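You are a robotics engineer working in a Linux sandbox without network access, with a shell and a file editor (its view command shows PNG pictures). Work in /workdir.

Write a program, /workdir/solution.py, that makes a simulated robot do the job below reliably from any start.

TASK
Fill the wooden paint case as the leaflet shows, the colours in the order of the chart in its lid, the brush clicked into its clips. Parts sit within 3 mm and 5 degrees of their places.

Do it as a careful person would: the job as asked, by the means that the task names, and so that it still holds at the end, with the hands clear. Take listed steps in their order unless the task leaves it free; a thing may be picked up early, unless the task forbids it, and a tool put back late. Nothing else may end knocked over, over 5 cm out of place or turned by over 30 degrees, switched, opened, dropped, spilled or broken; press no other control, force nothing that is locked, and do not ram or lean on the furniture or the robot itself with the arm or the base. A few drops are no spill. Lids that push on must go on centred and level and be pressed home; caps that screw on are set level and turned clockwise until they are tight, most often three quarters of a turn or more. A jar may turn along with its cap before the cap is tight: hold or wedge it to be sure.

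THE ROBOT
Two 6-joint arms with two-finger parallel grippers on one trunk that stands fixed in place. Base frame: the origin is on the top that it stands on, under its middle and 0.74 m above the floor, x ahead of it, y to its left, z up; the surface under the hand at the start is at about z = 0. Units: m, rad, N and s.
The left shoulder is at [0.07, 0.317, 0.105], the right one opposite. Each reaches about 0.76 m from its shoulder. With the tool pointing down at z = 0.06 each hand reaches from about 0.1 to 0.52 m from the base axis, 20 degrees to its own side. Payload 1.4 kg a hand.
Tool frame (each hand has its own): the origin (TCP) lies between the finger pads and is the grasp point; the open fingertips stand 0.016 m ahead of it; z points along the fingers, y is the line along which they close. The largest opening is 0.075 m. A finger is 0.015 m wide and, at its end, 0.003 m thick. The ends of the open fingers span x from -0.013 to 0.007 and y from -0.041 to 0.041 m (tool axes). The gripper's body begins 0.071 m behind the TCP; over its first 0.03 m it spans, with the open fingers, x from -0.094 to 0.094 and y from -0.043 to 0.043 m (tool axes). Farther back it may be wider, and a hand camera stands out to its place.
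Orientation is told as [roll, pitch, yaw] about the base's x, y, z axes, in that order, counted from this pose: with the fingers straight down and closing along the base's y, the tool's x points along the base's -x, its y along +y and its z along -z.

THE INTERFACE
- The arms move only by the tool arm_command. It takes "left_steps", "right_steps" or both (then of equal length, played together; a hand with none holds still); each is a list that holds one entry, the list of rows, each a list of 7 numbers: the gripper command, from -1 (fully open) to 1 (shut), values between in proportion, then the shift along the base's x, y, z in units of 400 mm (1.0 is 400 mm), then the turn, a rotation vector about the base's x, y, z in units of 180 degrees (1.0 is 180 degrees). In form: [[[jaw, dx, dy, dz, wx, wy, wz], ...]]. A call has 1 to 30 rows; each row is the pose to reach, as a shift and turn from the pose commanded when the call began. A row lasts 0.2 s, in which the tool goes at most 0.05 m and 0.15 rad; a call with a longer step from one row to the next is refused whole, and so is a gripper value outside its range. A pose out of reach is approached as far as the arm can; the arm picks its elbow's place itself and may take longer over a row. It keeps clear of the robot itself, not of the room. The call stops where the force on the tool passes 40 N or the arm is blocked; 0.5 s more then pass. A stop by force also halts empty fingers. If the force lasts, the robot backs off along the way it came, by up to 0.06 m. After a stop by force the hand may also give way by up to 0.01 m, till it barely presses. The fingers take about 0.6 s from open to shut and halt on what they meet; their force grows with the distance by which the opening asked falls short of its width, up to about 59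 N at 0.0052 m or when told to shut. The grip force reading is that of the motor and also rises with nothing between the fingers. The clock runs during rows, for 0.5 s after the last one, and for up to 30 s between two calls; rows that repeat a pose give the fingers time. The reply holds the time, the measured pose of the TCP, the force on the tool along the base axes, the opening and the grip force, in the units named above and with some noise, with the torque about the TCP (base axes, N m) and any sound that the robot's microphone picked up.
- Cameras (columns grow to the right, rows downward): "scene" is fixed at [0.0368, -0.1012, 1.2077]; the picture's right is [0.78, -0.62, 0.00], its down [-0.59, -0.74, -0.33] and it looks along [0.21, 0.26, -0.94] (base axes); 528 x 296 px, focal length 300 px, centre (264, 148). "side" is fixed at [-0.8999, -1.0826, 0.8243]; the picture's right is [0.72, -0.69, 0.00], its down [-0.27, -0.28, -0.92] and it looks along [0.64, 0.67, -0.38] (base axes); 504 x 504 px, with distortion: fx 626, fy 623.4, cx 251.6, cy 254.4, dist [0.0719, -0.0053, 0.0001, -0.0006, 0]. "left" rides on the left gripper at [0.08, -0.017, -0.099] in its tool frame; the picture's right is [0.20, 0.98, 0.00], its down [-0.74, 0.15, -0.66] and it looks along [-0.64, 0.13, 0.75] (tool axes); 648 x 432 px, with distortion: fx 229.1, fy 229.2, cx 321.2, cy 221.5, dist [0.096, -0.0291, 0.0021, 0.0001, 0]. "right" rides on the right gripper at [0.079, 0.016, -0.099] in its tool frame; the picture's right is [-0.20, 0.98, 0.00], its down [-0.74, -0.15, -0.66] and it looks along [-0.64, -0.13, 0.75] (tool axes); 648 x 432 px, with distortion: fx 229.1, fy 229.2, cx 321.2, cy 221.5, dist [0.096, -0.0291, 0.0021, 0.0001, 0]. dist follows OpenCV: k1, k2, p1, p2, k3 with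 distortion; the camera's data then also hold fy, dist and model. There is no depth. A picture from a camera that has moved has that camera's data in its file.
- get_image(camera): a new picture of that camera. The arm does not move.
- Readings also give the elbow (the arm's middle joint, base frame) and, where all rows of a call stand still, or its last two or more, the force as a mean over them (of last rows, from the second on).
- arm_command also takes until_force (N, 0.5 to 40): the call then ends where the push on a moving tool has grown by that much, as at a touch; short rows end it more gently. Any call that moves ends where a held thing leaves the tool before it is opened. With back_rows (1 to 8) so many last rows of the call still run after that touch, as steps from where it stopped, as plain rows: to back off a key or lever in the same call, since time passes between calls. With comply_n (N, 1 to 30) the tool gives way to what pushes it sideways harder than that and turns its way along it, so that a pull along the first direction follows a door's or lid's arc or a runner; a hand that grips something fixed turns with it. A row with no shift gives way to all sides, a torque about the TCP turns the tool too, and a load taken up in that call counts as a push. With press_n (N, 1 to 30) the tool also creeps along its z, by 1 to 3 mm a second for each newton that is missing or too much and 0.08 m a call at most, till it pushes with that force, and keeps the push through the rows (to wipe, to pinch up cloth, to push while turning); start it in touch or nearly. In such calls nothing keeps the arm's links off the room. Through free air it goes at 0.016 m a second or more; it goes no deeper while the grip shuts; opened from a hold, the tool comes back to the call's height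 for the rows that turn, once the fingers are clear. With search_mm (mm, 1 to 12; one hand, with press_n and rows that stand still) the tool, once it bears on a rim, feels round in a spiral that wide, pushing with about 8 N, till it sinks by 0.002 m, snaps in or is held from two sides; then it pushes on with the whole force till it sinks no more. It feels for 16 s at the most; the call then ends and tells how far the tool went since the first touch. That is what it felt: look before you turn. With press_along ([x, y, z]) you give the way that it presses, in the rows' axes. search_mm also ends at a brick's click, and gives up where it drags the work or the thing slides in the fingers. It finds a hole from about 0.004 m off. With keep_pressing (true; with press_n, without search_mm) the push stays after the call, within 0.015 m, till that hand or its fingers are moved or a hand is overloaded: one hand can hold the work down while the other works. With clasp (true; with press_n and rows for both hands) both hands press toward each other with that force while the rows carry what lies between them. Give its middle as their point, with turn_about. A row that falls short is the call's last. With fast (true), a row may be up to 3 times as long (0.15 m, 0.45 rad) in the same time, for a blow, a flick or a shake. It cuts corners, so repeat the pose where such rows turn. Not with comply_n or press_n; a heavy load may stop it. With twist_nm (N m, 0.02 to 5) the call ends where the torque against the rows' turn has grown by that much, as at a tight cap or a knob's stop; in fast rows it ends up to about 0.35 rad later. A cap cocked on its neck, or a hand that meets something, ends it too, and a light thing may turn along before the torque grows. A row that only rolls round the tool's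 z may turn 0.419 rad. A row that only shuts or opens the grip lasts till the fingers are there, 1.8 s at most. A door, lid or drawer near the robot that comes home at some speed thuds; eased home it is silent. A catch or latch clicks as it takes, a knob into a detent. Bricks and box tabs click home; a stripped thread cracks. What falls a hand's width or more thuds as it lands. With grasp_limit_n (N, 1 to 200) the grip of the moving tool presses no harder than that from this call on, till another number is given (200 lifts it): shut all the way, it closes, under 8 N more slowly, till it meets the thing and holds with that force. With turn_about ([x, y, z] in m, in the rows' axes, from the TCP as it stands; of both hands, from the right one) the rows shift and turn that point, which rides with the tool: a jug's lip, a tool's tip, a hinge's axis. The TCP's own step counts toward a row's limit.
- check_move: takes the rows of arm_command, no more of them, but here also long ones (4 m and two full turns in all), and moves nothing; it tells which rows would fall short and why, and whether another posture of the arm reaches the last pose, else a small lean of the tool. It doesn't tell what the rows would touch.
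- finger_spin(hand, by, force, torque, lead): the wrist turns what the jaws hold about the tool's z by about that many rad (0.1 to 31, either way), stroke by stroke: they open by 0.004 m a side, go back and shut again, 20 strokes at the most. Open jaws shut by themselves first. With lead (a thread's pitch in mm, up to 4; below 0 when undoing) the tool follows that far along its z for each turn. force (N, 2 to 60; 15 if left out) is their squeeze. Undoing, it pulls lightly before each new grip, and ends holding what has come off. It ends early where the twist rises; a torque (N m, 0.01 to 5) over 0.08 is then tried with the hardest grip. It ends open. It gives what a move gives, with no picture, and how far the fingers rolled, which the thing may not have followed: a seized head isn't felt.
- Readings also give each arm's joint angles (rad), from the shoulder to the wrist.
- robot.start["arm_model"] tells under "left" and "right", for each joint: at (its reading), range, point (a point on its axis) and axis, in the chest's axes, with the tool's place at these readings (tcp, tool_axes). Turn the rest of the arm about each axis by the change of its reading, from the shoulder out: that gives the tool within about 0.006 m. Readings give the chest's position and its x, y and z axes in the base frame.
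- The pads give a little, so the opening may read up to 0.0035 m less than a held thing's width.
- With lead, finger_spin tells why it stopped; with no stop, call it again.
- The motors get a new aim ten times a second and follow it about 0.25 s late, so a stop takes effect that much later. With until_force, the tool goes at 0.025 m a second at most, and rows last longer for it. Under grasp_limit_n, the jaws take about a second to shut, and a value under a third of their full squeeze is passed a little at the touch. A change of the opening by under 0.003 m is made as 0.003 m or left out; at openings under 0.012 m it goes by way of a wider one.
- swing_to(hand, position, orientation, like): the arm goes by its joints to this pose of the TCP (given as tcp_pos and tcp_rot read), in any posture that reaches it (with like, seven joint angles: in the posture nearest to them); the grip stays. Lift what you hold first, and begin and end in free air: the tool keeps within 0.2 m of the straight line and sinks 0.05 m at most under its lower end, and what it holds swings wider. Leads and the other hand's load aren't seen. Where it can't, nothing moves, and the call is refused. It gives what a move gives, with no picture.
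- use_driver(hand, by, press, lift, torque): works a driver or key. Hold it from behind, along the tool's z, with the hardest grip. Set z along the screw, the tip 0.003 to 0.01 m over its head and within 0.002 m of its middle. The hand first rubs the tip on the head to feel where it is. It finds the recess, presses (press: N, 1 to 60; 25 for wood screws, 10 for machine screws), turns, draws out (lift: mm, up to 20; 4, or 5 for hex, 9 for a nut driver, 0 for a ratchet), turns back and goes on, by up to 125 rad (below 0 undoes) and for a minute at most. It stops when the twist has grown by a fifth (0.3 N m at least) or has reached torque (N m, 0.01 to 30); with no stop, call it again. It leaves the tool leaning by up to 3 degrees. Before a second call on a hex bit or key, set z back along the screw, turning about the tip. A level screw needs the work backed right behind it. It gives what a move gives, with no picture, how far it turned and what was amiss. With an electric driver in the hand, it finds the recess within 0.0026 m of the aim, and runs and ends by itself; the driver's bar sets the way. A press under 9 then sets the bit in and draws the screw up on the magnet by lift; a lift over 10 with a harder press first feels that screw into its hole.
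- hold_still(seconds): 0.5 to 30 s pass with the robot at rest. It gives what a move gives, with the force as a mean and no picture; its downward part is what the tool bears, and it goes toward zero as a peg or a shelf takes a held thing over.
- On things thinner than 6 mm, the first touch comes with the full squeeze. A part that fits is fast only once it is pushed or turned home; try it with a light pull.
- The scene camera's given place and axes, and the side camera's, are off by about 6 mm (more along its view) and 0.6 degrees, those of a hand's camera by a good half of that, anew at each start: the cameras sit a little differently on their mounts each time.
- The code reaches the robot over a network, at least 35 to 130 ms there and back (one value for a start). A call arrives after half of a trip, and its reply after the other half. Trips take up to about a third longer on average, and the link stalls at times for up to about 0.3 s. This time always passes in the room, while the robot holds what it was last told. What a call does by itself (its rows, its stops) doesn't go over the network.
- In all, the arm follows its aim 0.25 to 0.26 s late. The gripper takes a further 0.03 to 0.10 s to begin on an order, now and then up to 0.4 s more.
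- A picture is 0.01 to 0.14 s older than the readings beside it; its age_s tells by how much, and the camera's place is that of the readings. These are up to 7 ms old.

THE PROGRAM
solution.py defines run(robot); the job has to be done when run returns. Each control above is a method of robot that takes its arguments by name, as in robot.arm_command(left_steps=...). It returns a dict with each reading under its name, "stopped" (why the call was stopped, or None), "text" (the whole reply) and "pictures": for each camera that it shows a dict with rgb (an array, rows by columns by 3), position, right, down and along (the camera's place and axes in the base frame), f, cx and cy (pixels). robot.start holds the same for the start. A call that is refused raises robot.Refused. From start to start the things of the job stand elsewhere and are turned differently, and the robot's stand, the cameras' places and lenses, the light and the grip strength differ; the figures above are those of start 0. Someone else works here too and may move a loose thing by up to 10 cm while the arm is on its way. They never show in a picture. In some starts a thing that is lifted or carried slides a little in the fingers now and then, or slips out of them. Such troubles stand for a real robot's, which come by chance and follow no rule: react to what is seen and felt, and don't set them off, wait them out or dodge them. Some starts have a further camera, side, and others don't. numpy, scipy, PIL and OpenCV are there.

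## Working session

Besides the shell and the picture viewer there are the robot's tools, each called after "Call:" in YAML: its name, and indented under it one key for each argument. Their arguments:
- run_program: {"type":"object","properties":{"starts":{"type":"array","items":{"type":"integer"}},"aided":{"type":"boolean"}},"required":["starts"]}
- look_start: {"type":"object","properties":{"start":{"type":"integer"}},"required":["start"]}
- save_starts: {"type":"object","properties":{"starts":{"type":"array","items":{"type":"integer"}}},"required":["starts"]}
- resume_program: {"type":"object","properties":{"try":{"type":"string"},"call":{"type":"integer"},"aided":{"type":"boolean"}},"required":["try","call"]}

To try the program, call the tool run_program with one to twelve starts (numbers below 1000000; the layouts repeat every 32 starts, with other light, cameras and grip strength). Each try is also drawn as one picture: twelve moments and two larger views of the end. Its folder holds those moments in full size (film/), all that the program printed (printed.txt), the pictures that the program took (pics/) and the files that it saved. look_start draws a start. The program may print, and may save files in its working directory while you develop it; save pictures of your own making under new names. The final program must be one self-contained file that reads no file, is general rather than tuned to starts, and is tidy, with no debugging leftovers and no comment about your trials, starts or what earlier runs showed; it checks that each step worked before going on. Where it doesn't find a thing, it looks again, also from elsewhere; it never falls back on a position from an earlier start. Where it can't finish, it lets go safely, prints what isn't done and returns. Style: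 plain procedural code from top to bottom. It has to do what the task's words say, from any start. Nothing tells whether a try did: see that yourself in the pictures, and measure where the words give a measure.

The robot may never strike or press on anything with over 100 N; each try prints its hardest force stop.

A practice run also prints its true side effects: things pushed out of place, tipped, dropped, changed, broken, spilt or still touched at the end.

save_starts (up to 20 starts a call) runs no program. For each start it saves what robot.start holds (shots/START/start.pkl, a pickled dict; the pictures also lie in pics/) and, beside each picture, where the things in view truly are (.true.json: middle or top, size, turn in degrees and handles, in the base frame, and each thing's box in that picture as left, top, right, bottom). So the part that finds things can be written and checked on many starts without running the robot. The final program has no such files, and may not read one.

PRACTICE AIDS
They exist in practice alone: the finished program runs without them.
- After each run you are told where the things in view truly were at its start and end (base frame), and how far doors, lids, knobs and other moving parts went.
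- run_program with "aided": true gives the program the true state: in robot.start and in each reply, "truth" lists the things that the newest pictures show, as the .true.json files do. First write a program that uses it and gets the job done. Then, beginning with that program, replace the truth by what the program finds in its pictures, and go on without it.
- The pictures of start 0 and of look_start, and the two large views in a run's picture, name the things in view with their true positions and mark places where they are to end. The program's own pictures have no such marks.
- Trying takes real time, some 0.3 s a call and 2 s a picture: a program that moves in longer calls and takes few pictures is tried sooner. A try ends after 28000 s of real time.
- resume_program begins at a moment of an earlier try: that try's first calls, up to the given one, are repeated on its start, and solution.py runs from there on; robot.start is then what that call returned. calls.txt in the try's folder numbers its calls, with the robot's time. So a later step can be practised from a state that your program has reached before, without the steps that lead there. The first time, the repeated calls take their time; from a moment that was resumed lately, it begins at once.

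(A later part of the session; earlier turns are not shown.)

View /workdir/v/a.png

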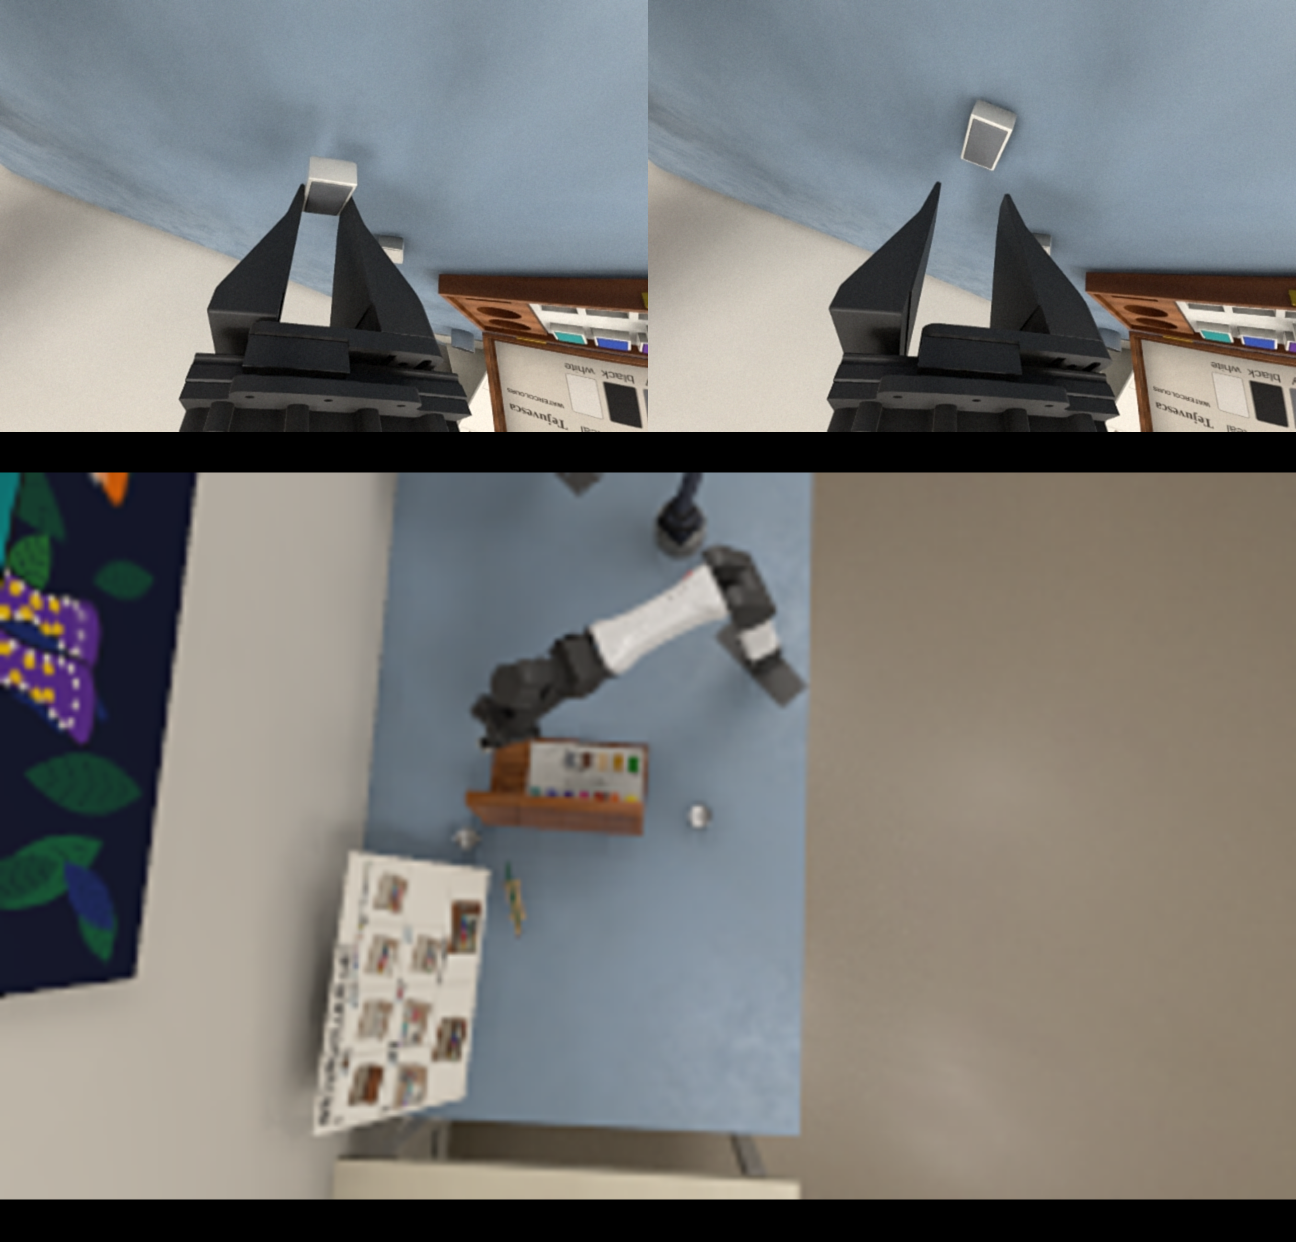

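```bash
cd /workdir && grep -n 'room_for\|clearance(' src/*.py | cut -c1-170; cat src/g_find.py
```

```text
src/b_shapes.py:117:def clearance(arm, q, width, blocks, load=None, floor=0.):
src/d_move.py:138:def room_for(arm, floor=.035):
src/d_move.py:144:        return lambda q: clearance(arm, q, arm.width, blocks, load, floor)
src/d_move.py:147:    return lambda q: np.minimum(clearance(arm, q, arm.width, blocks, load, floor=.175),
src/d_move.py:166:    path = route(arm, goal, room_for(arm))
src/e_view.py:64:    order = order[room_for(arm)(q[order]) > .015][:200]
src/i_plan.py:41:        room, margin = clearance(arm, q, widths[live], blocks), np.minimum(q - LOWER, UPPER - q).min(-1)
src/j_handle.py:40:    room = room_for(arm, floor=0.)(steps.reshape(-1, 6)).reshape(4, -1)
src/j_handle.py:138:    room = clearance(arm, np.tile(np.clip(arm.q, LOWER, UPPER), (len(widths), 1)), widths, obstacles(arm, [thing.name]))

# ---------------------------------------------------------------- finding things by their colours

def probes(points, *labels):
    """Points of a thing (mm) with the colours that they may show."""
    return np.array(points, float) * MM, np.isin(np.arange(7), labels)


def outline(half_x, half_y, z, count=4):
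    steps = np.linspace(-1, 1, count)
    return np.vstack([grid(steps * half_x, [-half_y, half_y], [z]), grid([-half_x, half_x], steps[1:-1] * half_y, [z])])


def on_lid(x, y, z):
    return apply(LID, grid(x, y, z) * MM) / MM


def on_sheet(y, z):
    return apply(SHEET, grid([0], y, z) * MM) / MM


ROUND = circle(0, 0, 1, 0, 0, 12)[:, :3] / MM
PROBES = {
    'case': [probes(np.vstack([outline(143, 72, 24, 5), outline(100, 30, 10, 3)]), WOOD, PINK),
             probes(on_lid([-140, -50, 50, 140], [12], [146]), WOOD, PINK),
             probes(np.vstack([grid([-120, -40, 40, 120], [-88], [12]),
                               grid([-160, 160], [-50, 0, 50], [12])]), TABLE)],
    'leaflet': [probes(on_sheet(np.linspace(-202, 202, 6), [10, 30]), PALE),
                probes(on_sheet([-202, 202], [80, 160, 240]), PALE),
                probes(on_sheet([-135, -100, -65, 80, 120], [70]), WOOD, PINK, OTHER),
                probes(grid([-7, -25], np.linspace(-200, 200, 5), [0]), TABLE),
                probes(grid([5, 20], [218, 235], [6]), TABLE), probes(grid([5, 20], [-218, -235], [6]), TABLE)],
    'insert': [probes(np.vstack([outline(106, 66, 10, 5), outline(70, 12, 10, 3)]), PALE),
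               probes(np.vstack([outline(116, 76, 6, 5), outline(130, 90, 6)]), TABLE, WOOD)],
    'eraser': [probes(np.vstack([outline(16, 3, 25), outline(16, 3, 12, 2)]), PINK),
               probes(np.vstack([outline(24, 12, 27), outline(26, 14, 10, 2)]), TABLE, PALE, WOOD, OTHER)],
    'dipper': [probes(np.vstack([ROUND * 17.5, ROUND[::3] * 8]) + [0, 0, 34], PALE, OTHER),
               probes(ROUND * 23 + [0, 0, 34], TABLE, WOOD)],
    'brush': [probes(grid([-50, -30, -10, 10, 30], [0], [0]), GREEN),
              probes(grid(np.linspace(-78, 37, 12), [0], [0]), GREEN, OTHER),
              probes(grid([45, 55, 65, 75], [0], [0]), WOOD, PINK),
              probes(np.vstack([grid([-75, -55, 55, 75], [-7, 7], [0]), grid([-91, 91], [0], [0])]), TABLE, PALE)],
}


def agreement(kind, views, poses):
    """For each pose, how well the views bear out the groups of probes (0.5 where unseen)."""
    points = apply(poses, np.vstack([p for p, _ in PROBES[kind]]))
    allowed = np.vstack([np.tile(a, (len(p), 1)) for p, a in PROBES[kind]])
    votes, count = np.zeros((2,) + points.shape[:2])
    centres = poses[:, None, :3, 3] + [0, 0, .015]
    spots, least = (points, .02) if kind == 'leaflet' else (centres, .05)
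    for view in views:
        ray = view.pose[:3, 3] - centres
        weight = np.minimum(1, (.3 / norm(ray)) ** 2) * np.clip(ray[..., 2] / norm(ray) / .3 - 1, 0, 1)
        use = np.flatnonzero(weight > least)
        P = apply(inv(view.pose), points[use])
        covered = hidden(view.pose[None, :3, 3], spots[use].reshape(-1, 3),
                         tall_blocks(kind)).reshape(spots[use].shape[:2])
        labels = view.labels[nearest_pixels(view, pixels(view, P))] * (P[..., 2] > .03) * ~covered
        votes[use] += weight[use] * allowed[np.arange(len(allowed)), labels]
        count[use] += weight[use] * (labels > 0)
    share = (votes + .02) / (count + .04)
    ends = np.cumsum([len(p) for p, _ in PROBES[kind]])
    groups = np.array([group.mean(1) for group in np.split(share, ends[:-1], 1)])
    # The wall fits all but one of the leaflet's groups, so there each group has to count.
    return np.exp(np.log(groups).mean(0)) if kind == 'leaflet' else groups.mean(0)


def vacant(poses, name):
    """Whether these poses lie on the table and off all other things; a lost brush may lie on its rest or the case."""
    balls = np.c_[poses[:, :2, 3], np.full(len(poses), .008), np.full(len(poses), .005)][:, None]
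    beneath = ['rest', 'case'] * (name == 'brush' and world.things[name].last is not None)
    others = standing([name] + beneath + [thing.name for thing in contents()
                                          if name == 'case' or beneath])[len(BLOCKS['stand']):]
    clear = (distances(balls, others) > 0) & (distances(balls, BLOCKS['stand']) > -.012)
    on_table = (poses[:, :2, 3] @ WALL_NORMALS < world.table_reach + .15 * (name == 'leaflet')).all(1)
    return clear & on_table & (poses[:, 0, 3] > -.1)


def search(thing, views, height, loose=False):
    """The pose in which the views show this thing best, and its agreement. A loose one has any height and slant."""
    points, allowed = PROBES[thing.kind][0]
    points = points + [0, 0, height]
    seeds = []
    for view in views:
        spots = np.argwhere(allowed[view.labels[::2, ::2]])[:, ::-1] * 2.
        if len(spots):
            ground, steep = on_level(view, spots[RANDOM.integers(len(spots), size=min(2000, 3 * len(spots)))],
                                     points[:, 2].mean())
            seeds += list(ground[steep > .4])
    seeds = np.reshape(seeds, (-1, 3))
    yaws = RANDOM.uniform(-np.pi, np.pi, len(seeds)) / (3 if thing.kind == 'leaflet' else 1)
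    anchor = points[RANDOM.integers(len(points), size=len(seeds))]
    poses = flat(seeds[:, 0], seeds[:, 1], yaws) @ shift(-anchor[:, 0], -anchor[:, 1], height)
    poses = RANDOM.permutation(poses[vacant(poses, thing.name)])[:4000] if len(poses) else poses
    if not len(poses):
        return None, 0
    scores = agreement(thing.kind, views, poses)
    size = np.ptp(points[:, :2], axis=0).max()
    for step, keep in enumerate((40, 30, 20, 10, 6, 4, 3, 2, 1)):
        poses = poses[np.argsort(-scores)[:keep]]
        jolt = RANDOM.normal(size=(len(poses), (20 + 6 * step) * (1 + 3 * loose), 6)) * .65 ** step
        jolt[:, 0] = 0
        tries = poses[:, None] @ motion(jolt * [.12 * size, .12 * size, .01 * loose, 0, .1 * loose, .3])
        scores = agreement(thing.kind, views, tries.reshape(-1, 4, 4)) * vacant(tries.reshape(-1, 4, 4), thing.name)
        scores = scores.reshape(tries.shape[:2])
        poses, scores = tries[np.arange(len(poses)), scores.argmax(1)], scores.max(1)
    return poses[0], scores[0]


# The colours of the chart, in its order, as they look where the table looks like TABLE_COLOUR.
CHART = {'yellow': (229, 205, 31), 'orange': (224, 113, 43), 'red': (184, 58, 54), 'pink': (223, 106, 153),
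         'purple': (96, 61, 137), 'blue': (53, 78, 159), 'teal': (48, 139, 138), 'green': (68, 129, 64),
         'gold': (178, 134, 52), 'beige': (213, 182, 139), 'brown': (102, 65, 52), 'grey': (119, 119, 121),
         'black': (52, 50, 47), 'white': (236, 231, 223)}
TABLE_COLOUR = np.array([128, 142, 156.])


def labels_at(view, points):
    return view.labels[nearest_pixels(view, project(view, points))]


def colour_misfit(view, rgb, pose):
    """How far a colour is from each of the chart's, in the light that the table has round this pose.

    The cameras differ a little in gain and cast, and much in their black level.
    """
    warm, green, _ = view.table - tints(TABLE_COLOUR)
    cast = np.exp([warm / 2 - green, 0, -warm / 2 - green])
    ring = apply(level(pose), outline(24, 30, 0, 6) * MM)
    table = sample(view.rgb, project(view, ring))[labels_at(view, ring) == TABLE] / cast
    light = np.percentile(table.mean(1), 75) if len(table) > 4 else .85 * np.exp(view.table[2])
    chart = np.array(list(CHART.values())) / 140
    modes = np.stack([.04 * chart, .1 * (1 - chart), .012 * chart * [1, 0, -1]], 2)
    miss = rgb / cast / light - chart
    return np.sqrt((miss * np.linalg.solve(modes @ modes.swapaxes(1, 2) + np.eye(3) * .012 ** 2,
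                                           miss[..., None])[..., 0]).sum(1))


def loose_pans(view):
    """Pans that stand on the table in this view, each with its pose and its colour."""
    pans = []
    for patch in paint_patches(view):
        ring = labels_at(view, apply(patch.pose, outline(22, 28, 12, 5) * MM))
        if (ring == TABLE).sum() >= max(5, .45 * (ring != UNSEEN).sum()):
            seen = inv(view.pose) @ patch.pose
            misfit = colour_misfit(view, patch.colour, patch.pose)
            fit = fit_edges(view, seen, edges_of('pan', seen, white=misfit[-1] == misfit.min()), spread_of(2, 4, 2, 6))
            if fit.support > SUPPORT['pan']:
                pans.append(Bag(view=view, seen=fit.pose, support=fit.support, misfit=misfit))
    return pans



# ---------------------------------------------------------------- finding a part that has been dropped

FACES = np.array([np.eye(4), spin(1, np.pi)]
                 + [spin(axis, angle) for axis in (0, 1) for angle in (np.pi / 2, -np.pi / 2)])


def trace_edges(view):
    """Note the picture's edge pixels and, for eight directions, how far each pixel is from an edge that runs that way.

    The edges of the case and of what sits in it are left out.
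    """
    view.telling = view.mask.copy()
    for thing in [world.things['case']] + contents():
        edges = moved_edges(thing.pose, edges_of(thing.kind, inv(view.pose) @ thing.pose))
        edges = edges[in_sight(view, edges[:, :3], standing())]
        ends = project(view, edges[:, None, :3] + edges[:, None, 3:6] * [[-.003], [.003]])
        cv2.polylines(view.telling, np.int32(np.round(ends)), False, 0, 2)
    smooth = cv2.GaussianBlur(np.sqrt(np.float32(view.rgb) + 10) * 2, (0, 0), .7)
    dx, dy = (cv2.Sobel(smooth, cv2.CV_32F, k, 1 - k) for k in (1, 0))
    channel = (dx ** 2 + dy ** 2).argmax(2)[..., None]
    dx, dy = (np.take_along_axis(d, channel, 2)[..., 0] for d in (dx, dy))
    thin = cv2.Canny(np.int16(16 * dx), np.int16(16 * dy), 40, 80, L2gradient=True) > 0
    view.busy = cv2.blur(np.float32(cv2.dilate(np.uint8(thin), np.ones((3, 3), np.uint8))), (3, 3))
    thin &= view.telling > 0
    view.edge_pixels, angle = np.argwhere(thin)[:, ::-1] * 1., np.arctan2(dy, dx)
    view.to_edge = np.float16([cv2.distanceTransform(np.uint8(~thin | (np.abs(np.sin(angle - way)) < .92)),
                                                     cv2.DIST_L2, 3)
                               for way in np.arange(8) * np.pi / 8]).clip(0, 99)


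def edge_agreement(thing, views, poses, tolerance, count=60):
    """For each pose of a small part, the share of its edges that the views show to within the tolerance."""
    edges = SOLIDS[thing.kind][np.linspace(0, len(SOLIDS[thing.kind]) - 1, count).astype(int)]
    middles = (poses @ BLOCKS[thing.kind][0][0])[:, :3, 3]
    blocks = standing([thing.name])
    found, total = np.full(len(poses), .03 * count), np.full(len(poses), .1 * count)
    for view in views:
        eye, seen = view.pose[:3, 3], inv(view.pose) @ poses
        P = apply(seen, edges[:, :3])
        uv = pixels(view, P)
        step = pixels(view, apply(seen, edges[:, :3] + 1e-4 * edges[:, 3:6])) - uv
        way = np.round(np.arctan2(step[..., 1], step[..., 0]) * 8 / np.pi).astype(int) % 8
        v, u = nearest_pixels(view, uv)
        weight = np.minimum(1, (.25 / norm(eye - middles)) ** 2) * ~hidden(eye[None], middles + [0, 0, .005], blocks)[0]
        weight = (weight[:, None] * showing(edges, apply(inv(poses), [eye])[:, 0]) * view.telling[v, u]
                  * (P[..., 2] > .03))
        found += (weight / (1 + (view.to_edge[way, v, u] * P[..., 2] / view.focal[0] / tolerance) ** 2)).sum(1)
        total += weight.sum(1)
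    return found / total


def clutter(thing, views, poses):
    """For each pose of a small part's middle, the share of its faces on which the views show edges or wrong colours."""
    _, half, rounding = BLOCKS[thing.kind][0]
    normals = np.repeat(np.vstack([np.eye(3), -np.eye(3)]), 4, 0)
    points = normals + (1 - np.abs(normals)) * np.tile([[1, 1, 1], [1, -1, -1], [-1, 1, -1], [-1, -1, 1]], (6, 1)) * .42
    points = points * half * ([.92, .92, 1] if rounding else 1)
    wrong = np.isin(np.arange(7), {'pan': [TABLE, WOOD, PINK, GREEN], 'eraser': [TABLE, PALE, GREEN],
                                   'dipper': []}[thing.kind])
    found, total = np.full(len(poses), .5), np.ones(len(poses))
    for view in views:
        ray = apply(inv(poses), view.pose[None, :3, 3]) - points
        v, u = nearest_pixels(view, project(view, apply(poses, points)))
        weight = (np.maximum((ray * normals).sum(2) / norm(ray) - .3, 0) * view.mask[v, u]
                  * np.minimum(1, (.2 / norm(ray)) ** 2))
        odd = np.maximum(view.busy[v, u], wrong[view.labels[v, u]] & ((normals[:, 2] == 0) | (thing.kind != 'pan')))
        found, total = found + (weight * odd).sum(1), total + weight.sum(1)
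    return found / total


def top_shown(thing, views, pose):
    """Positive if the views show a part's top where it should be, negative if they show it at its bottom.

    A pan's top is its paint. A dipper's top is open, and looks mottled where its bottom looks even.
    """
    votes, height = [], 2 * BLOCKS[thing.kind][0][1][2]
    for view, (z, side) in [(view, face) for view in views for face in ((height, 1), (0, -1))]:
        points = apply(pose, np.vstack([ROUND, ROUND[::2] / 2]) * (.002 if thing.kind == 'pan' else .014) + [0, 0, z])
        ray = view.pose[:3, 3] - points.mean(0)
        if side * ray @ pose[:3, 2] > .25 * norm(ray) and in_sight(view, points, standing([thing.name])).all():
            colours = sample(view.rgb, project(view, points))
            if thing.kind == 'pan':
                misfit = colour_misfit(view, colours.mean(0), pose) / 20
                like_top = misfit[-1] - misfit[list(CHART).index(thing.name)]
            else:
                like_top = 5 * (np.log(colours.mean(1) + 10).std() - .095)
            votes.append(side * np.clip(like_top, -.3, .3))
    return np.sum(votes) / (len(votes) + .5)


def slab_shown(view, pose):
    """Whether a close view of a pan shows the fine shadow that its slab of paint has at either end."""
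    points = apply(pose @ HALF_TURNS, grid(np.linspace(-8, 8, 25), np.arange(13.75, 17.3, .25), [15.4]) * MM)
    shade = np.log(sample(view.rgb, project(view, points)).mean(2) + 8).reshape(2, 25, -1).mean(1)
    return (shade[:, :-6] + shade[:, 6:] - 2 * shade[:, 3:-3]).max() > .017


def pink_shown(thing, views, pose):
    """Positive if most of the views show the eraser's colour at its middle."""
    middle = apply(pose, [[0, 0, .013]])
    votes = [labels_at(view, middle)[0] == PINK for view in views if in_sight(view, middle, standing([thing.name]))[0]]
    return 2 * np.sum(votes) / (len(votes) + .5) - 1


def likely_spots(thing, points, count):
    """Some of these points at random, most of them near where the part fell."""
    chance = np.exp(-norm((points - thing.last[:3, 3])[:, :2]) / .05)
    return points[RANDOM.choice(len(points), count, p=chance / chance.sum())] + RANDOM.normal(size=(count, 3)) * .007


def lying_on_table(thing, views):
    """For each of a part's faces, the pose on it that the views bear out best, with its agreement."""
    blocks = [(pose, half + .004, rounding) for pose, half, rounding in standing([thing.name])]
    seeds = []
    for view in views:
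        points, steep = on_level(view, view.edge_pixels, .012)
        seeds += list(points[(steep > .4) & ~hidden(view.pose[None, :3, 3], points, blocks)[0]])
    seeds = np.reshape(seeds, (-1, 3))
    seeds = seeds[vacant(shift(*seeds.T), thing.name)] if len(seeds) else seeds
    found = []
    for rest in grounded(thing.kind, FACES) if len(seeds) else []:
        poses = flat(*likely_spots(thing, seeds, 1500).T[:2], RANDOM.uniform(-np.pi, np.pi, 1500))
        scores = edge_agreement(thing, views, poses @ rest, .004, 36)
        for step, keep in enumerate((24, 12, 8, 5, 3, 2, 1, 1)):
            poses = poses[np.argsort(-scores)[:keep]]
            jolt = RANDOM.normal(size=(3, len(poses), 24 + 4 * step)) * .68 ** step
            jolt[:, :, 0] = 0
            tries = (poses[:, None] @ flat(.004 * jolt[0], .004 * jolt[1], .25 * jolt[2])).reshape(-1, 4, 4)
            scores = edge_agreement(thing, views, tries @ rest, .0012 + .002 * .6 ** step, 50 + 10 * step)
            scores = (scores * vacant(tries, thing.name)).reshape(len(poses), -1)
            poses, scores = tries.reshape(len(poses), -1, 4, 4)[np.arange(len(poses)), scores.argmax(1)], scores.max(1)
        found.append((poses[0] @ rest, scores[0]))
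    return found


def lying_in_case(thing, views):
    """In the case a part may lie at any slant: the pose that fits the views best, both ways up, with its agreement."""
    case, (middle, half, _) = world.things['case'], BLOCKS[thing.kind][0]
    seeds = np.vstack([on_level(view, view.edge_pixels, .03)[0] for view in views])
    seeds = seeds[(np.abs(apply(inv(case.pose), seeds)[:, :2]) < [.155, .085]).all(1)]
    if not len(seeds) or norm(seeds - thing.last[:3, 3] * [1, 1, 0]).min() > .15:
        return []
    poses = motion(np.c_[likely_spots(thing, seeds, 32000), Rotation.random(32000, RANDOM).as_rotvec()])
    points = apply(poses, grid(*np.outer(half, [-.9, 0, .9])))
    ground = np.zeros(points.shape[:2])
    for pose, size, _ in [b for other in [case] + contents()
                          for b in placed(other.kind, other.pose) if b[0][2, 2] > .99]:
        ground = np.maximum(ground, (pose[2, 3] + size[2])
                            * (np.abs(apply(inv(pose), points)[..., :2]) < size[:2]).all(-1))
    poses = shift(0, 0, (ground - points[..., 2]).max(1) - .003) @ poses
    scores = np.concatenate([edge_agreement(thing, views, part @ inv(middle), .003, 30)
                             - .25 * clutter(thing, views, part) for part in np.split(poses, 16)])
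    for step, keep in enumerate((500, 250, 120, 60, 30, 16, 8, 5, 3, 2)):
        poses = poses[np.argsort(-scores)[:keep]]
        jolt = RANDOM.normal(size=(keep, 16 + 6 * step, 6)) * .74 ** step * np.repeat([.0028, .17], 3)
        jolt[:, 0] = 0
        tries = poses[:, None] @ motion(jolt)
        scores = edge_agreement(thing, views, tries.reshape(-1, 4, 4) @ inv(middle),
                                .001 + .002 * .65 ** step, 40 + 10 * step)
        scores -= .5 * clutter(thing, views, tries.reshape(-1, 4, 4))
        poses, scores = tries[np.arange(keep), scores.reshape(keep, -1).argmax(1)], scores.reshape(keep, -1).max(1)
    return [(poses[scores.argmax()] @ flip @ inv(middle), scores.max()) for flip in FACES[:2]]


def search_fallen(thing, views, lying):
    """Of the poses that lying() offers, the one in which the views show a part best; and its agreement."""
    best, insert = (None, 0), world.things['insert']
    for view in [view for view in views if not hasattr(view, 'to_edge')]:
        fit = insert.done and measure(view, insert, insert.pose, spread_of(2, 1.5, .5, 2))
        if fit and fit.share > .4 and fit.support > SUPPORT['insert']:
            view.pose = insert.pose @ inv(fit.pose)
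        trace_edges(view)
    for pose, score in lying(thing, views):
        shown = (pink_shown if thing.kind == 'eraser' else top_shown)(thing, views, pose)
        score += (.3 * (shown if thing.kind == 'pan' else min(shown, 0))
                  - .5 * max(0, norm((pose - thing.last)[:2, 3]) - .15))
        if thing.name == 'white':
            score += .03 * pose[:3, 2] @ thing.last[:3, 2]  # its top looks like its bottom, so go by how it was held
        if score > best[1]:
            best = pose, score
    return best
```

```bash
cd /workdir && cat src/h_survey.py src/e_view.py; cat y4.py
```

```text
# ---------------------------------------------------------------- looking over the table

CELLS = grid(np.arange(.02, .8, .035), np.arange(-.84, .85, .035), [.01])


def look(arm):
    return as_view(world.robot.get_image(camera=arm.name)['pictures'][arm.name], arm)


def by_ferrule(view, pose):
    """The brush's outline says little about its place lengthwise; the step from green to gold does."""
    x, eye = np.arange(-5, 88.), (inv(pose) @ view.pose)[:3, 3]
    points = apply(pose @ spin(0, np.arctan2(-eye[1], eye[2])), grid(x, [-1.5, 0, 1.5], [3.3]) * MM)
    red, green, _ = np.log(sample(view.rgb, project(view, points)) + 8).T
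    warm = np.where(in_sight(view, points), np.clip(red - green, -.2, .2), np.nan).reshape(-1, 3).mean(1)
    step = np.nan_to_num(np.convolve(warm, np.repeat([.1, -.1], 10), 'valid'))
    offset = x[step.argmax() + 10] - 41.1
    return pose @ shift(offset * MM * (step.max() > .25 and abs(offset) > 2.5), 0, 0)


def measure(view, thing, pose, spread):
    """Fit a thing that is thought to be at this pose; None if too little of it is in sight."""
    if thing.kind == 'brush':
        pose = by_ferrule(view, pose)
    edges = edges_of(thing.kind, inv(view.pose) @ pose, thing.fallen, thing.name == 'white')
    for pan in [pan for pan in contents() if pan.kind == 'pan' and thing.kind == 'insert']:
        home = SEATS[pan.name].home
        own = edges_of('pan', inv(view.pose) @ pose @ home, white=pan.name == 'white')
        covered = (np.abs(edges[:, :2] - home[:2, 3]) < [.014, .02]).all(1)
        edges = np.vstack([edges[~covered], moved_edges(home, own[own[:, 2] > 14 * MM][::3])])
    blocks = standing(skip=[thing.name]) + placed(thing.kind, pose)
    seen = in_sight(view, apply(pose, edges[:, :3]), blocks, thing.held and thing.kind in SMALL)
    if seen.sum() < 16:
        return None
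    fit = fit_edges(view, inv(view.pose) @ pose, edges[seen], spread)
    fit.view, fit.share, fit.place = view, seen.mean(), view.pose @ fit.pose
    return fit


def missing():
    return [thing for thing in world.things.values()
            if thing.pose is None and thing.kind in SUPPORT and not thing.fallen]


def shows_pan(fit):
    """Whether a pan stands where a picture seems to show a dipper's rim."""
    ray = apply(fit.pose, [[0, 0, .034]])[0]
    return any(norm(np.cross(apply(pan.seen, [[0, 0, .016]])[0], ray)) < .012 * norm(ray) for pan in fit.view.pans)


def find_thing(thing, views):
    """Search for a thing by its colours, and make sure of it by its edges."""
    height = .017 * (thing.kind == 'brush')
    pose, score = search(thing, views, height)
    if score < {'dipper': .85, 'eraser': .82, 'brush': .7}.get(thing.kind, .75):
        return None
    nearest = sorted(views, key=lambda view: norm((view.pose - pose)[:3, 3]))[:7]
    fits = [measure(view, thing, pose, spread_of(4, 1.5, .5, 4)) for view in nearest]
    fits = [fit for fit in fits if fit and fit.share > .3 and fit.support > SUPPORT[thing.kind]]
    if len(fits) <= 2 * sum(shows_pan(fit) for fit in fits if thing.kind == 'dipper'):
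        return None
    return level(max(fits, key=lambda fit: fit.share * fit.support).place, height)


def find_lost_brush(thing, views):
    """Off its rest the brush may lie at any height and slant, which takes views from several sides."""
    pose, score = search(thing, views, .012, loose=True) if len(views) > 2 else (None, 0)
    if score < .82:
        return None
    return level(pose, .004) if pose[2, 3] < .011 else level(pose, pose[2, 3]) @ spin(1, -np.arcsin(pose[2, 0]))


def find_pans(views):
    """Give the colours that are missing to the pans that stand where nothing is known to be."""
    pans = [pan for view in views for pan in view.pans if abs((view.pose @ pan.seen)[2, 3]) < .009]
    pans.sort(key=lambda pan: norm(pan.seen[:3, 3]) / pan.support)
    groups = []
    for pan in pans:
        pose = level(pan.view.pose @ pan.seen)
        near = [group for group in groups if norm((group.pose - pose)[:2, 3]) < .022]
        if near:
            near[0].misfits.append(pan.misfit)
        elif vacant(pose[None], None)[0]:
            groups.append(Bag(pose=pose, misfits=[pan.misfit]))
    wanted = [k for k, name in enumerate(CHART) if world.things[name].pose is None and not world.things[name].fallen]
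    if groups and wanted:
        misfit = np.array([np.median(group.misfits, 0) for group in groups])
        cost = (misfit - .8 * misfit.min(1, keepdims=True) + [[1 / len(group.misfits)] for group in groups])[:, wanted]
        for i, j in zip(*linear_sum_assignment(np.minimum(cost, 4))):
            if cost[i, j] < 4:
                world.things[list(CHART)[wanted[j]]].pose = groups[i].pose


def identify(views):
    for view in views:
        if not hasattr(view, 'pans'):
            view.pans = loose_pans(view)
    for thing in missing():
        find = find_lost_brush if thing.kind == 'brush' and thing.last is not None else find_thing
        pose = None if thing.kind == 'pan' else find(thing, views)
        if pose is not None:
            thing.pose = pose if thing.last is None else thing.last
            set_pose(thing, pose)
            if thing.kind == 'brush' and thing.last is None:
                world.things['rest'].pose = level(pose)
    find_pans(views)


def unseen(views):
    """How badly these views show each cell of the table."""
    return (1 - .7 * sight_quality(np.reshape([view.pose for view in views], (-1, 4, 4)), CELLS, tall_blocks())).prod(0)


def look_further(arms, views, weights):
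    """Take one more picture, of the wanted part of the table that these views show worst."""
    weights = weights * unseen(views)
    outlooks = [outlook for arm in arms for outlook in best_outlooks(arm, CELLS, weights)]
    for _, arm, q in sorted(outlooks, key=lambda outlook: -outlook[0]):
        try:
            travel(arm, q, None if arm.held else FULL_OPEN)
        except Trouble:
            continue
        views.append(look(arm))
        return


def within_reach(arms):
    """Weights for the table's cells: things lie mostly in front of the arms."""
    distance = np.min([norm(CELLS - arm.base[:3, 3]) for arm in arms], 0)
    on_table = (CELLS[:, :2] @ WALL_NORMALS < world.table_reach).all(1)
    return on_table * np.clip((.74 - distance) / .2, 0, 1) * np.clip((.82 - np.abs(CELLS[:, 1])) / .3, 0, 1)


def calibrate_on_colours():
    """First calibration: the fingers show how each camera sits, and pans of one colour are the same pan."""
    for view in world.views:
        fit = fit_edges(view, inv(true_mount(view.arm)), finger_edges(view.width), spread_of(3, 3, .25, .25))
        if fit.support > .6:
            world.sightings.append(Bag(**vars(fit), view=view, body=None))
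    world.leniency = 3e4
    calibrate(3)
    for view in world.views:
        view.mask = open_area(view)
        view.pans = loose_pans(view)
    for k, name in enumerate(CHART):
        pans = [pan for view in world.views for pan in view.pans if pan.misfit.argmin() == k]
        if len(pans) > 1:
            poses = np.array([pan.view.pose @ pan.seen for pan in pans])
            apart = norm(poses[:, None, :2, 3] - poses[:, :2, 3])
            middle = np.minimum(apart, .08).sum(1).argmin()
            body = Bag(pose=level(poses[middle]), error=np.zeros(6))
            for pan, pose, distance in zip(pans, poses, apart[middle]):
                if distance < .08:
                    seen = pan.seen @ spin(2, np.pi * (np.cos(heading(pose) - heading(body.pose)) < 0))
                    fit = fit_edges(pan.view, seen, edges_of('pan', seen, white=name == 'white'), spread_of(1, 6, 3, 3))
                    world.sightings.append(Bag(**vars(fit), view=pan.view, body=body))
    world.leniency = 3e4
    calibrate(12)


def contents():
    return [thing for thing in world.things.values() if thing.done]


def in_case(thing):
    return (thing.pose is not None and not thing.held
            and (np.abs((inv(world.things['case'].pose) @ thing.pose)[:2, 3]) < [.142, .07]).all())


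def set_pose(thing, pose):
    """The case and what is in it move as one."""
    change = pose @ inv(thing.pose)
    for other in list(filter(in_case, world.things.values())) if thing.kind == 'case' or thing.done else [thing]:
        other.pose = change @ other.pose


def lose(thing):
    thing.last = thing.last if thing.pose is None else thing.pose
    thing.pose, thing.body, thing.done, thing.unseen = None, None, False, 1


def add_sightings(view, spread):
    """Note where this view shows the things that stand on the table; returns those that should be in it but are not."""
    gone = []
    for thing in world.things.values():
        if thing.kind in SUPPORT and thing.pose is not None and not thing.done and not thing.held:
            far = norm((view.pose - thing.pose)[:3, 3])
            if thing.body is None and thing.kind in ('case', 'insert', 'pan') and abs(thing.pose[2, 3]) < .004:
                thing.body = Bag(pose=level(thing.pose), error=np.zeros(6))
            fit = far < .55 and measure(view, thing, thing.body.pose if thing.body else thing.pose, spread)
            if fit and thing.body and fit.support > .6 and fit.share > .3:
                world.sightings.append(Bag(**vars(fit), body=thing.body))
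            elif fit and fit.support < .7 * SUPPORT[thing.kind] and fit.share > .7 and far < .26:
                gone.append(thing)
    return gone


def recalibrate(rounds):
    calibrate(rounds)
    for thing in world.things.values():
        if thing.body:
            set_pose(thing, thing.body.pose)


def calibrate_on_things():
    """Second calibration, on every thing that has been found in every picture that shows it."""
    world.sightings, world.leniency = [s for s in world.sightings if not s.body], 300
    for thing in world.things.values():
        thing.body = None
    for view in world.views:
        add_sightings(view, spread_of(2, 2, .7, 2))
    recalibrate(6)


def learn_from(view):
    """Refine the calibration on a picture taken at work, and notice things that have been moved."""
    for thing in world.things.values():
        if thing.body and norm((thing.pose - thing.body.pose)[:2, 3]) > .005:
            thing.body = None
    for old in world.views:
        old.rgb = old.mask = old.labels = None
    world.views.append(view)
    gone = add_sightings(view, spread_of(3, 3, .7, 2))
    if len(world.views) > 60:
        old = world.views.pop(30)
        world.sightings = [s for s in world.sightings if s.view is not old]
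    world.leniency = 100
    recalibrate(3)
    view.pose = true_tool(view.arm, view.q) @ true_mount(view.arm)
    for thing in gone:
        lose(thing)
    if gone:
        identify([view])
    if world.things['case'].pose is None:
        raise Trouble('the case is not where it was')


def survey():
    """Calibrate the arms and find all things."""
    for arm in world.arms:
        views = []
        for _ in range(9):
            look_further([arm], views, within_reach([arm]) * (CELLS[:, 1] * arm.side > -.2))
            world.views += views[-1:]
    calibrate_on_colours()
    for view in world.views:
        extend_table(view)
    leaflet = world.things['leaflet']
    for count in range(10):
        for name in CHART:
            world.things[name].pose = None
        identify(world.views)
        weights = within_reach(world.arms)
        if leaflet.pose is None:
            pose, score = search(leaflet, world.views + [world.scene], 0)
            if score > (.76 if count < 4 else .6):
                leaflet.pose = pose
            elif score > .6:
                weights = around(pose, .15)
        world.surveyed = world.things['case'].pose is not None and (leaflet.pose is not None or count > 3)
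        calibrate_on_things()
        if world.surveyed and not missing():
            break
        look_further(world.arms, world.views, weights)


def around(pose, radius=.1):
    return np.exp(-(norm(CELLS - pose[:3, 3]) / radius) ** 2)

# ---------------------------------------------------------------- pictures

def camera_pose(picture):
    u, _, vt = np.linalg.svd(np.array([picture['right'], picture['down'], picture['along']], float).T)
    T = shift(*picture['position'])
    T[:3, :3] = u @ vt
    return T


def true_mount(arm):
    return arm.mount @ motion(arm.cal[24:])


def as_view(picture, arm=None):
    view = Bag(arm=arm, rgb=np.ascontiguousarray(picture['rgb'], np.uint8), pose=camera_pose(picture), slip=np.zeros(6),
               focal=np.array([picture['f'], picture.get('fy', picture['f'])]),
               centre=np.array([picture['cx'], picture['cy']]), lens=np.array(picture.get('dist', np.zeros(5)), float))
    if arm:
        view.q = joints_for(arm.base, view.pose @ inv(arm.mount))
        view.torque, view.way, view.width = gravity(view.q), arm.way, arm.width
        view.pose = true_tool(arm, view.q) @ true_mount(arm)
    view.mask = open_area(view)
    sort_colours(view)
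    return view


def hidden(eyes, points, blocks):
    """Whether a block stands between each eye and each point."""
    covered = np.zeros((len(eyes), len(points)), bool)
    for pose, half, _ in blocks:
        a, b = apply(inv(pose), eyes)[:, None], apply(inv(pose), points)
        t = (np.array([-half, half])[:, None, None] - a) / (b - a + 1e-12)
        enter, leave = t.min(0).max(-1), t.max(0).min(-1)
        covered |= (enter < leave) & (enter < 1) & (leave > 0)
    return covered


def sight_quality(cameras, points, blocks=()):
    """How well each camera pose shows each point of the table, from 0 to 1."""
    P = apply(inv(cameras), points)
    x, y = np.abs(P[..., 0]) / np.maximum(P[..., 2], 1e-3), P[..., 1] / np.maximum(P[..., 2], 1e-3)
    inside = (P[..., 2] > .05) & (x < 1.1) & (y > -.75) & ((y < -.22) | (x > .75) & (y < .3))
    steep = (cameras[:, None, 2, 3] - points[:, 2]) / norm(P)
    quality = inside * np.clip((steep - .45) / .3, 0, 1) * np.minimum(1, (.36 / norm(P)) ** 3)
    return quality * ~hidden(cameras[:, :3, 3], points, blocks)


def tall_blocks(but=None):
    things = [world.things[name] for name in ('case', 'leaflet') if name != but]
    return [b for thing in things if thing.pose is not None for b in placed(thing.kind, thing.pose)]


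def best_outlooks(arm, points, weights):
    """Free postures from which the hand camera sees most of the points, with their scores."""
    q = RANDOM.uniform([-1.8, -.6, .6, .3, -.7, -1.95], [1.8, 1.2, 2.4, 1.48, .7, 1.95], (6000, 6))
    tools = true_tool(arm, q)
    keep = (tools[:, 2, 3] > .07) & (tools[:, 2, 3] < .3) & (tools[:, 0, 3] > .08)
    q, cameras = q[keep], tools[keep] @ true_mount(arm)
    wanted = weights > .01 * weights.max()
    points, weights = points[wanted], weights[wanted]
    order = np.argsort(-np.concatenate([sight_quality(part, points) @ weights
                                        for part in np.array_split(cameras, 8)]))[:700]
    order = order[room_for(arm)(q[order]) > .015][:200]
    scores = sight_quality(cameras[order], points, tall_blocks()) @ weights
    scores *= 1 - .05 * norm((q[order] - arm.aim) * JOINT_WEIGHTS)
    return [(scores[k], arm, q[order[k]]) for k in np.argsort(-scores)[:3]]


UNSEEN, TABLE, PALE, WOOD, PINK, GREEN, OTHER = range(7)


def tints(rgb):
    """Warmth, greenness and brightness on a log scale."""
    L = np.log(rgb + 8)
    return np.stack([L[..., 0] - L[..., 2], L[..., 1] - (L[..., 0] + L[..., 2]) / 2, L[..., 1]], -1)


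def sort_colours(view):
    """Label the pixels by their colour, taken relative to the table: the bluest large area."""
    rgb = np.float32(view.rgb)
    tint = tints(cv2.blur(rgb, (2, 2)) / 2 + cv2.blur(rgb, (2, 2), anchor=(0, 0)) / 2)
    plain = tint[(view.mask > 0) & (np.abs(tint[..., 1]) < .12) & (tint[..., 2] > 4.3)]
    earlier = [v.table for v in world.views if v.arm is view.arm]
    view.table = np.median(earlier, 0) if earlier else np.array([-.3, .02, 4.95])
    if len(plain) > 5000:
        table = np.median(plain[np.abs(plain[:, 0] - np.percentile(plain[:, 0], 12)) < .06], 0)
        if len(earlier) < 4 or abs(table[0] - view.table[0]) < .13:
            view.table = table
    warm, green, bright = np.moveaxis(tint - view.table, -1, 0)
    view.labels = np.uint8(np.select(
        [view.mask == 0, (np.abs(warm) < .12) & (np.abs(green) < .07) & (bright > -1.),
         green > .22 + np.maximum(warm, 0),
         (np.abs(warm - .6) < .15) & (np.abs(green + .25) < .085), warm > .48,
         (warm > .12) & (np.abs(green) < .09) & (bright > -.25)],
        [UNSEEN, TABLE, GREEN, PINK, WOOD, PALE], OTHER))


def extend_table(view):
    """The wall stands at the table's edge, so the arms keep within the table as far as it has been seen."""
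    table = cv2.morphologyEx(np.uint8(view.labels == TABLE), cv2.MORPH_OPEN, np.ones((5, 5), np.uint8))
    _, parts, stats, _ = cv2.connectedComponentsWithStats(table)
    spots = np.argwhere(((stats[:, 4] > .25 * stats[1:, 4].max(initial=1))[parts] * table)[::2, ::2])[:, ::-1] * 2.
    if len(spots):
        points, steep = on_level(view, spots, 0)
        extent = points[steep > .45, :2] @ WALL_NORMALS
        world.table_reach = np.maximum(world.table_reach, extent.max(0, initial=0))

from s5 import *
from PIL import Image
def pic_views(run,lo=0,hi=9999):
    out=[]
    for f in sorted(glob.glob(f'runs/{run}/pics/*_left.json')+glob.glob(f'runs/{run}/pics/*_right.json')):
        n=int(re.findall(r'pics/(\d+)',f)[0])
        if lo<=n<=hi:
            d=json.load(open(f));d=d.get('camera',d) if isinstance(d.get('camera'),dict) else d
            d['rgb']=np.array(Image.open(f[:-4]+'png').convert('RGB'));v=as_view(d,world.arms['right' in f[-11:]]);v.n=n;out.append(v)
    return out
if __name__=='__main__':
    run='022_start120';at(run,682)
    for a in world.arms:a.width=.075
    V=pic_views(run,655,845);print(len(V))
    P=flat(.720,.172,0);ims=[]
    for v in V:
        p=apply(inv(v.pose),P[None,:3,3])[0];uv=project(v,P[None,:3,3])[0]
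        if p[2]>.03 and 20<uv[0]<628 and 20<uv[1]<400 and in_sight(v,P[None,:3,3]+[0,0,.03],placed('case',world.things['case'].pose))[0]:ims.append((norm(p),v))
    ims.sort(key=lambda x:x[0]);print([(round(d,2),v.n) for d,v in ims][:12])
    show([crop(v,P,'dipper',70,2,f'{v.n} {d:.2f}') for d,v in ims[:8]],4)
```

```bash
cd /workdir && cat r6.py; cat ed.py; cat q0.py | head -60
```

```text
from q0 import *
import sys
def layout(s):
    restore('runs/016_start13/survey.pkl');T=truth(s)
    for a in world.arms:a.cal=np.zeros(30);a.caution=0;a.width=.044;a.held=None
    for t in world.things.values():
        t.fallen=False;t.failures=[]
        if t.kind!='leaflet':t.pose=T.get(tname(t))
    world.things['leaflet'].pose=None;world.table_reach=np.full(13,1.2);world.case_shift=np.zeros(3)
    I=world.things['insert'];I.pose=world.things['case'].pose@SEATS['insert'].home;I.done=True
if __name__=='__main__':
  bad=0;n=0;tt=0;none=[];LEN=[]
  for s in range(int(sys.argv[1]),32,2):
    layout(s)
    for name in CHART:
        t=world.things[name]
        if t.pose is None:continue
        p=best_pick(t,GRIPS['pan'],lambda arm,useful:seat_costs(arm,t)[useful])
        if p:
            a=p.arm;a.aim=np.array([1.1*a.side,-.42,1.72,1.45,0,0]);a.held=None
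            q=readings_for(a,along(p.way,HOVER)@t.pose@p.hold);t0=time.time()
            r1=route(a,q,room_for(a));a.aim=q;t.in_hand=inv(p.hold);a.held=t;a.width=p.grip['width']
            k=held_costs(a,seat_paths(t)).argmin();g=readings_for(a,seat_paths(t)[k,ABOVE]@p.hold)
            r2=route(a,g,room_for(a));tt+=time.time()-t0;n+=2
            LEN.append(r2 and sum(len(eased(a,x,y)) for x,y in zip([q]+r2,r2)) or 0)
            if r1 is None or r2 is None:bad+=1;print(s,name,r1 is None,r2 is None,q,g,room_for(a)(np.array([q,g]))*1e3)
            a.held=None
        else:none.append((s,name))
        t.pose=world.things['insert'].pose@SEATS[name].home;t.done=True
  print(bad,n,tt/n,np.percentile(LEN,[50,90,100]))
def sub(f,a,b):
    import glob
    f=glob.glob('/workdir/src/'+f+'_*.py')[0];s=open(f).read();assert s.count(a)==1,(f,s.count(a),a);open(f,'w').write(s.replace(a,b,1))
def cut(f,a,b,new):
    import glob
    f=glob.glob('/workdir/src/'+f+'_*.py')[0];s=open(f).read();i=s.index(a);j=s.index(b,i+1) if b else len(s);open(f,'w').write(s[:i]+new+s[j:])
from p0 import *
exec(open('dbg.py').read().split('def wrap')[0]);say=print
def replay(s):
    lay_out();st,log,r=pickle.load(open(f'runs/007_start{s}/log.pkl','rb'));setup(st);first_glance(Bag(start=st))
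    for h,p,way,aim,q,tr in log:
        a=world.arms[h=='right'];a.way=way;world.views.append(as_view(p,a))
    TRUE.clear()
    for f in glob.glob(f'shots/{s}/pics/*.true.json'):
        for t in json.load(open(f))['things']:TRUE[t['name']]=t
    calibrate_on_colours()
    for v in world.views:extend_table(v)
    identify(world.views);world.robot=Bag(clock=0);calibrate_on_things()
def crop(v,pose,kind,half=40,k=3,txt='',more=()):
    c=project(v,pose[None,:3,3]+[0,0,.01])[0];c=np.int32(np.clip(c,half,np.array([648,432])-half))
    im=u8(cv2.resize(np.float32(v.rgb[c[1]-half:c[1]+half,c[0]-half:c[0]+half]),None,fx=k,fy=k,interpolation=cv2.INTER_CUBIC))
    for P,kd,col in [(pose,kind,(0,255,0))]+[(P,kd,(255,0,255)) for P,kd in more]:
      if kd:
        for u in (project(v,apply(P,edges_of(kd,inv(v.pose)@P)[:,:3]))-c+half+.5)*k-.5:
            if np.abs(u).max()<2000:cv2.circle(im,tuple(np.int32(u*16)),10,col,-1,cv2.LINE_AA,4)
    cv2.putText(im,txt,(2,12),0,.42,(0,255,255),1);return im
def best_views(pose,n,but=None):
    q=sight_quality(np.array([v.pose for v in world.views]),pose[None,:3,3]+[0,0,.03],tall_blocks(but))[:,0];return [world.views[k] for k in np.argsort(-q)[:n]]
def restore(f):
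    d,T=pickle.load(open(f,'rb'));vars(world).update(d);TRUE.clear();TRUE.update(T);world.robot=Bag(clock=0)
    for v in world.views:v.rgb=None if v.rgb is None else np.float32(v.rgb)
    for a in world.arms:a.caution=getattr(a,'caution',0)
    for t in world.things.values():vars(t).update({k:x for k,x in dict(last=None,body=None,held=False,fallen=False,holds_tried=[],unseen=1,slides=0,dropped=False).items() if not hasattr(t,k)})
def fits(run,calls=None):
    F=pickle.load(open(f'runs/{run}/fits.pkl','rb'))
    F=[e for e in F if calls is None or e[2] in calls]
    for v,*_ in F:v.rgb=np.float32(cv2.imdecode(v.rgb,1));v.mask=cv2.imdecode(v.mask,0)
    return F
def draw(e,box=None,k=2,over=True):
    v,tag,c,F=e;x0,y0,x1,y1=box or (0,0,648,300)
    im=u8(cv2.resize(np.float32(v.rgb[y0:y1,x0:x1]),None,fx=k,fy=k,interpolation=cv2.INTER_CUBIC))
    for n,kd,g,P,s,sh in F if over else []:
        if P is not None:
            for u in (pixels(v,apply(P,edges_of(kd.strip('!'),P,'!' in kd)[:,:3]))-[x0,y0]+.5)*k-.5:
                if np.abs(u).max()<3000:cv2.circle(im,tuple(np.int32(u*16)),10,(0,255,0) if s>SUPPORT[kd.strip('!')] else (0,0,255),-1,cv2.LINE_AA,4)
    cv2.putText(im,f'{tag} c{c} '+' '.join(f'{n[:3]} {s:.2f}' for n,kd,g,P,s,sh in F if s is not None),(2,12),0,.45,(0,255,255),1);return im
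def show(ims,cols):cv2.imwrite('v/a.png',mont(ims,cols))
def misses(view,T,edges,reach=2.):
    offsets,strength,slope=edge_profiles(view,T,edges,reach+.5)
    peaks=(strength[:,1:-1]>=strength[:,:-2])&(strength[:,1:-1]>strength[:,2:])
    k=(peaks*np.minimum(strength[:,1:-1],40)*np.exp(-(offsets[1:-1]/reach)**2)).argmax(1)
    a,b,c=(strength[np.arange(len(k)),k+j] for j in range(3))
    miss=offsets[k+1]+.25*np.clip((a-c)/np.minimum(a-2*b+c,-1e-6),-1,1);found=peaks[np.arange(len(k)),k]&(b>4)
    return miss,found*np.minimum(b/15,1),slope,b
def tune(items,model,p,sd,rounds=8):
    # items: [view,T_cam,blocks,spread]; model(p,eye)->edges (same rows for all p)
    p=np.array(p,float)
    for r in range(rounds):
        H=np.diag(np.array(sd,float)**-2.);g=np.zeros(len(p));tot=[]
        for it in items:
            v,T,bl,sp=it;eye=inv(T)[:3,3];E=model(p,eye);ok=in_sight(v,apply(v.pose@T,E[:,:3]),bl)
            if ok.sum()<16:continue
            E=E[ok];m,w,S,_=misses(v,T,E,3 if r<2 else 2);w=w/(1+(m/(1.2 if r<3 else .6))**2)**2
            Jp=np.array([((model(p+1e-3*e,eye)[ok,:3]-E[:,:3])*S[:,:3]).sum(1)/1e-3 for e in np.eye(len(p))]).T
            A=np.c_[S,E[:,9]];W=inv(sp);P0=np.zeros((7,7));P0[:6,:6]=W.T@W*.16;P0[6,6]=2
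            AA=A.T@(A*w[:,None])+P0;AJ=A.T@(Jp*w[:,None]);Am=A.T@(w*m)
```

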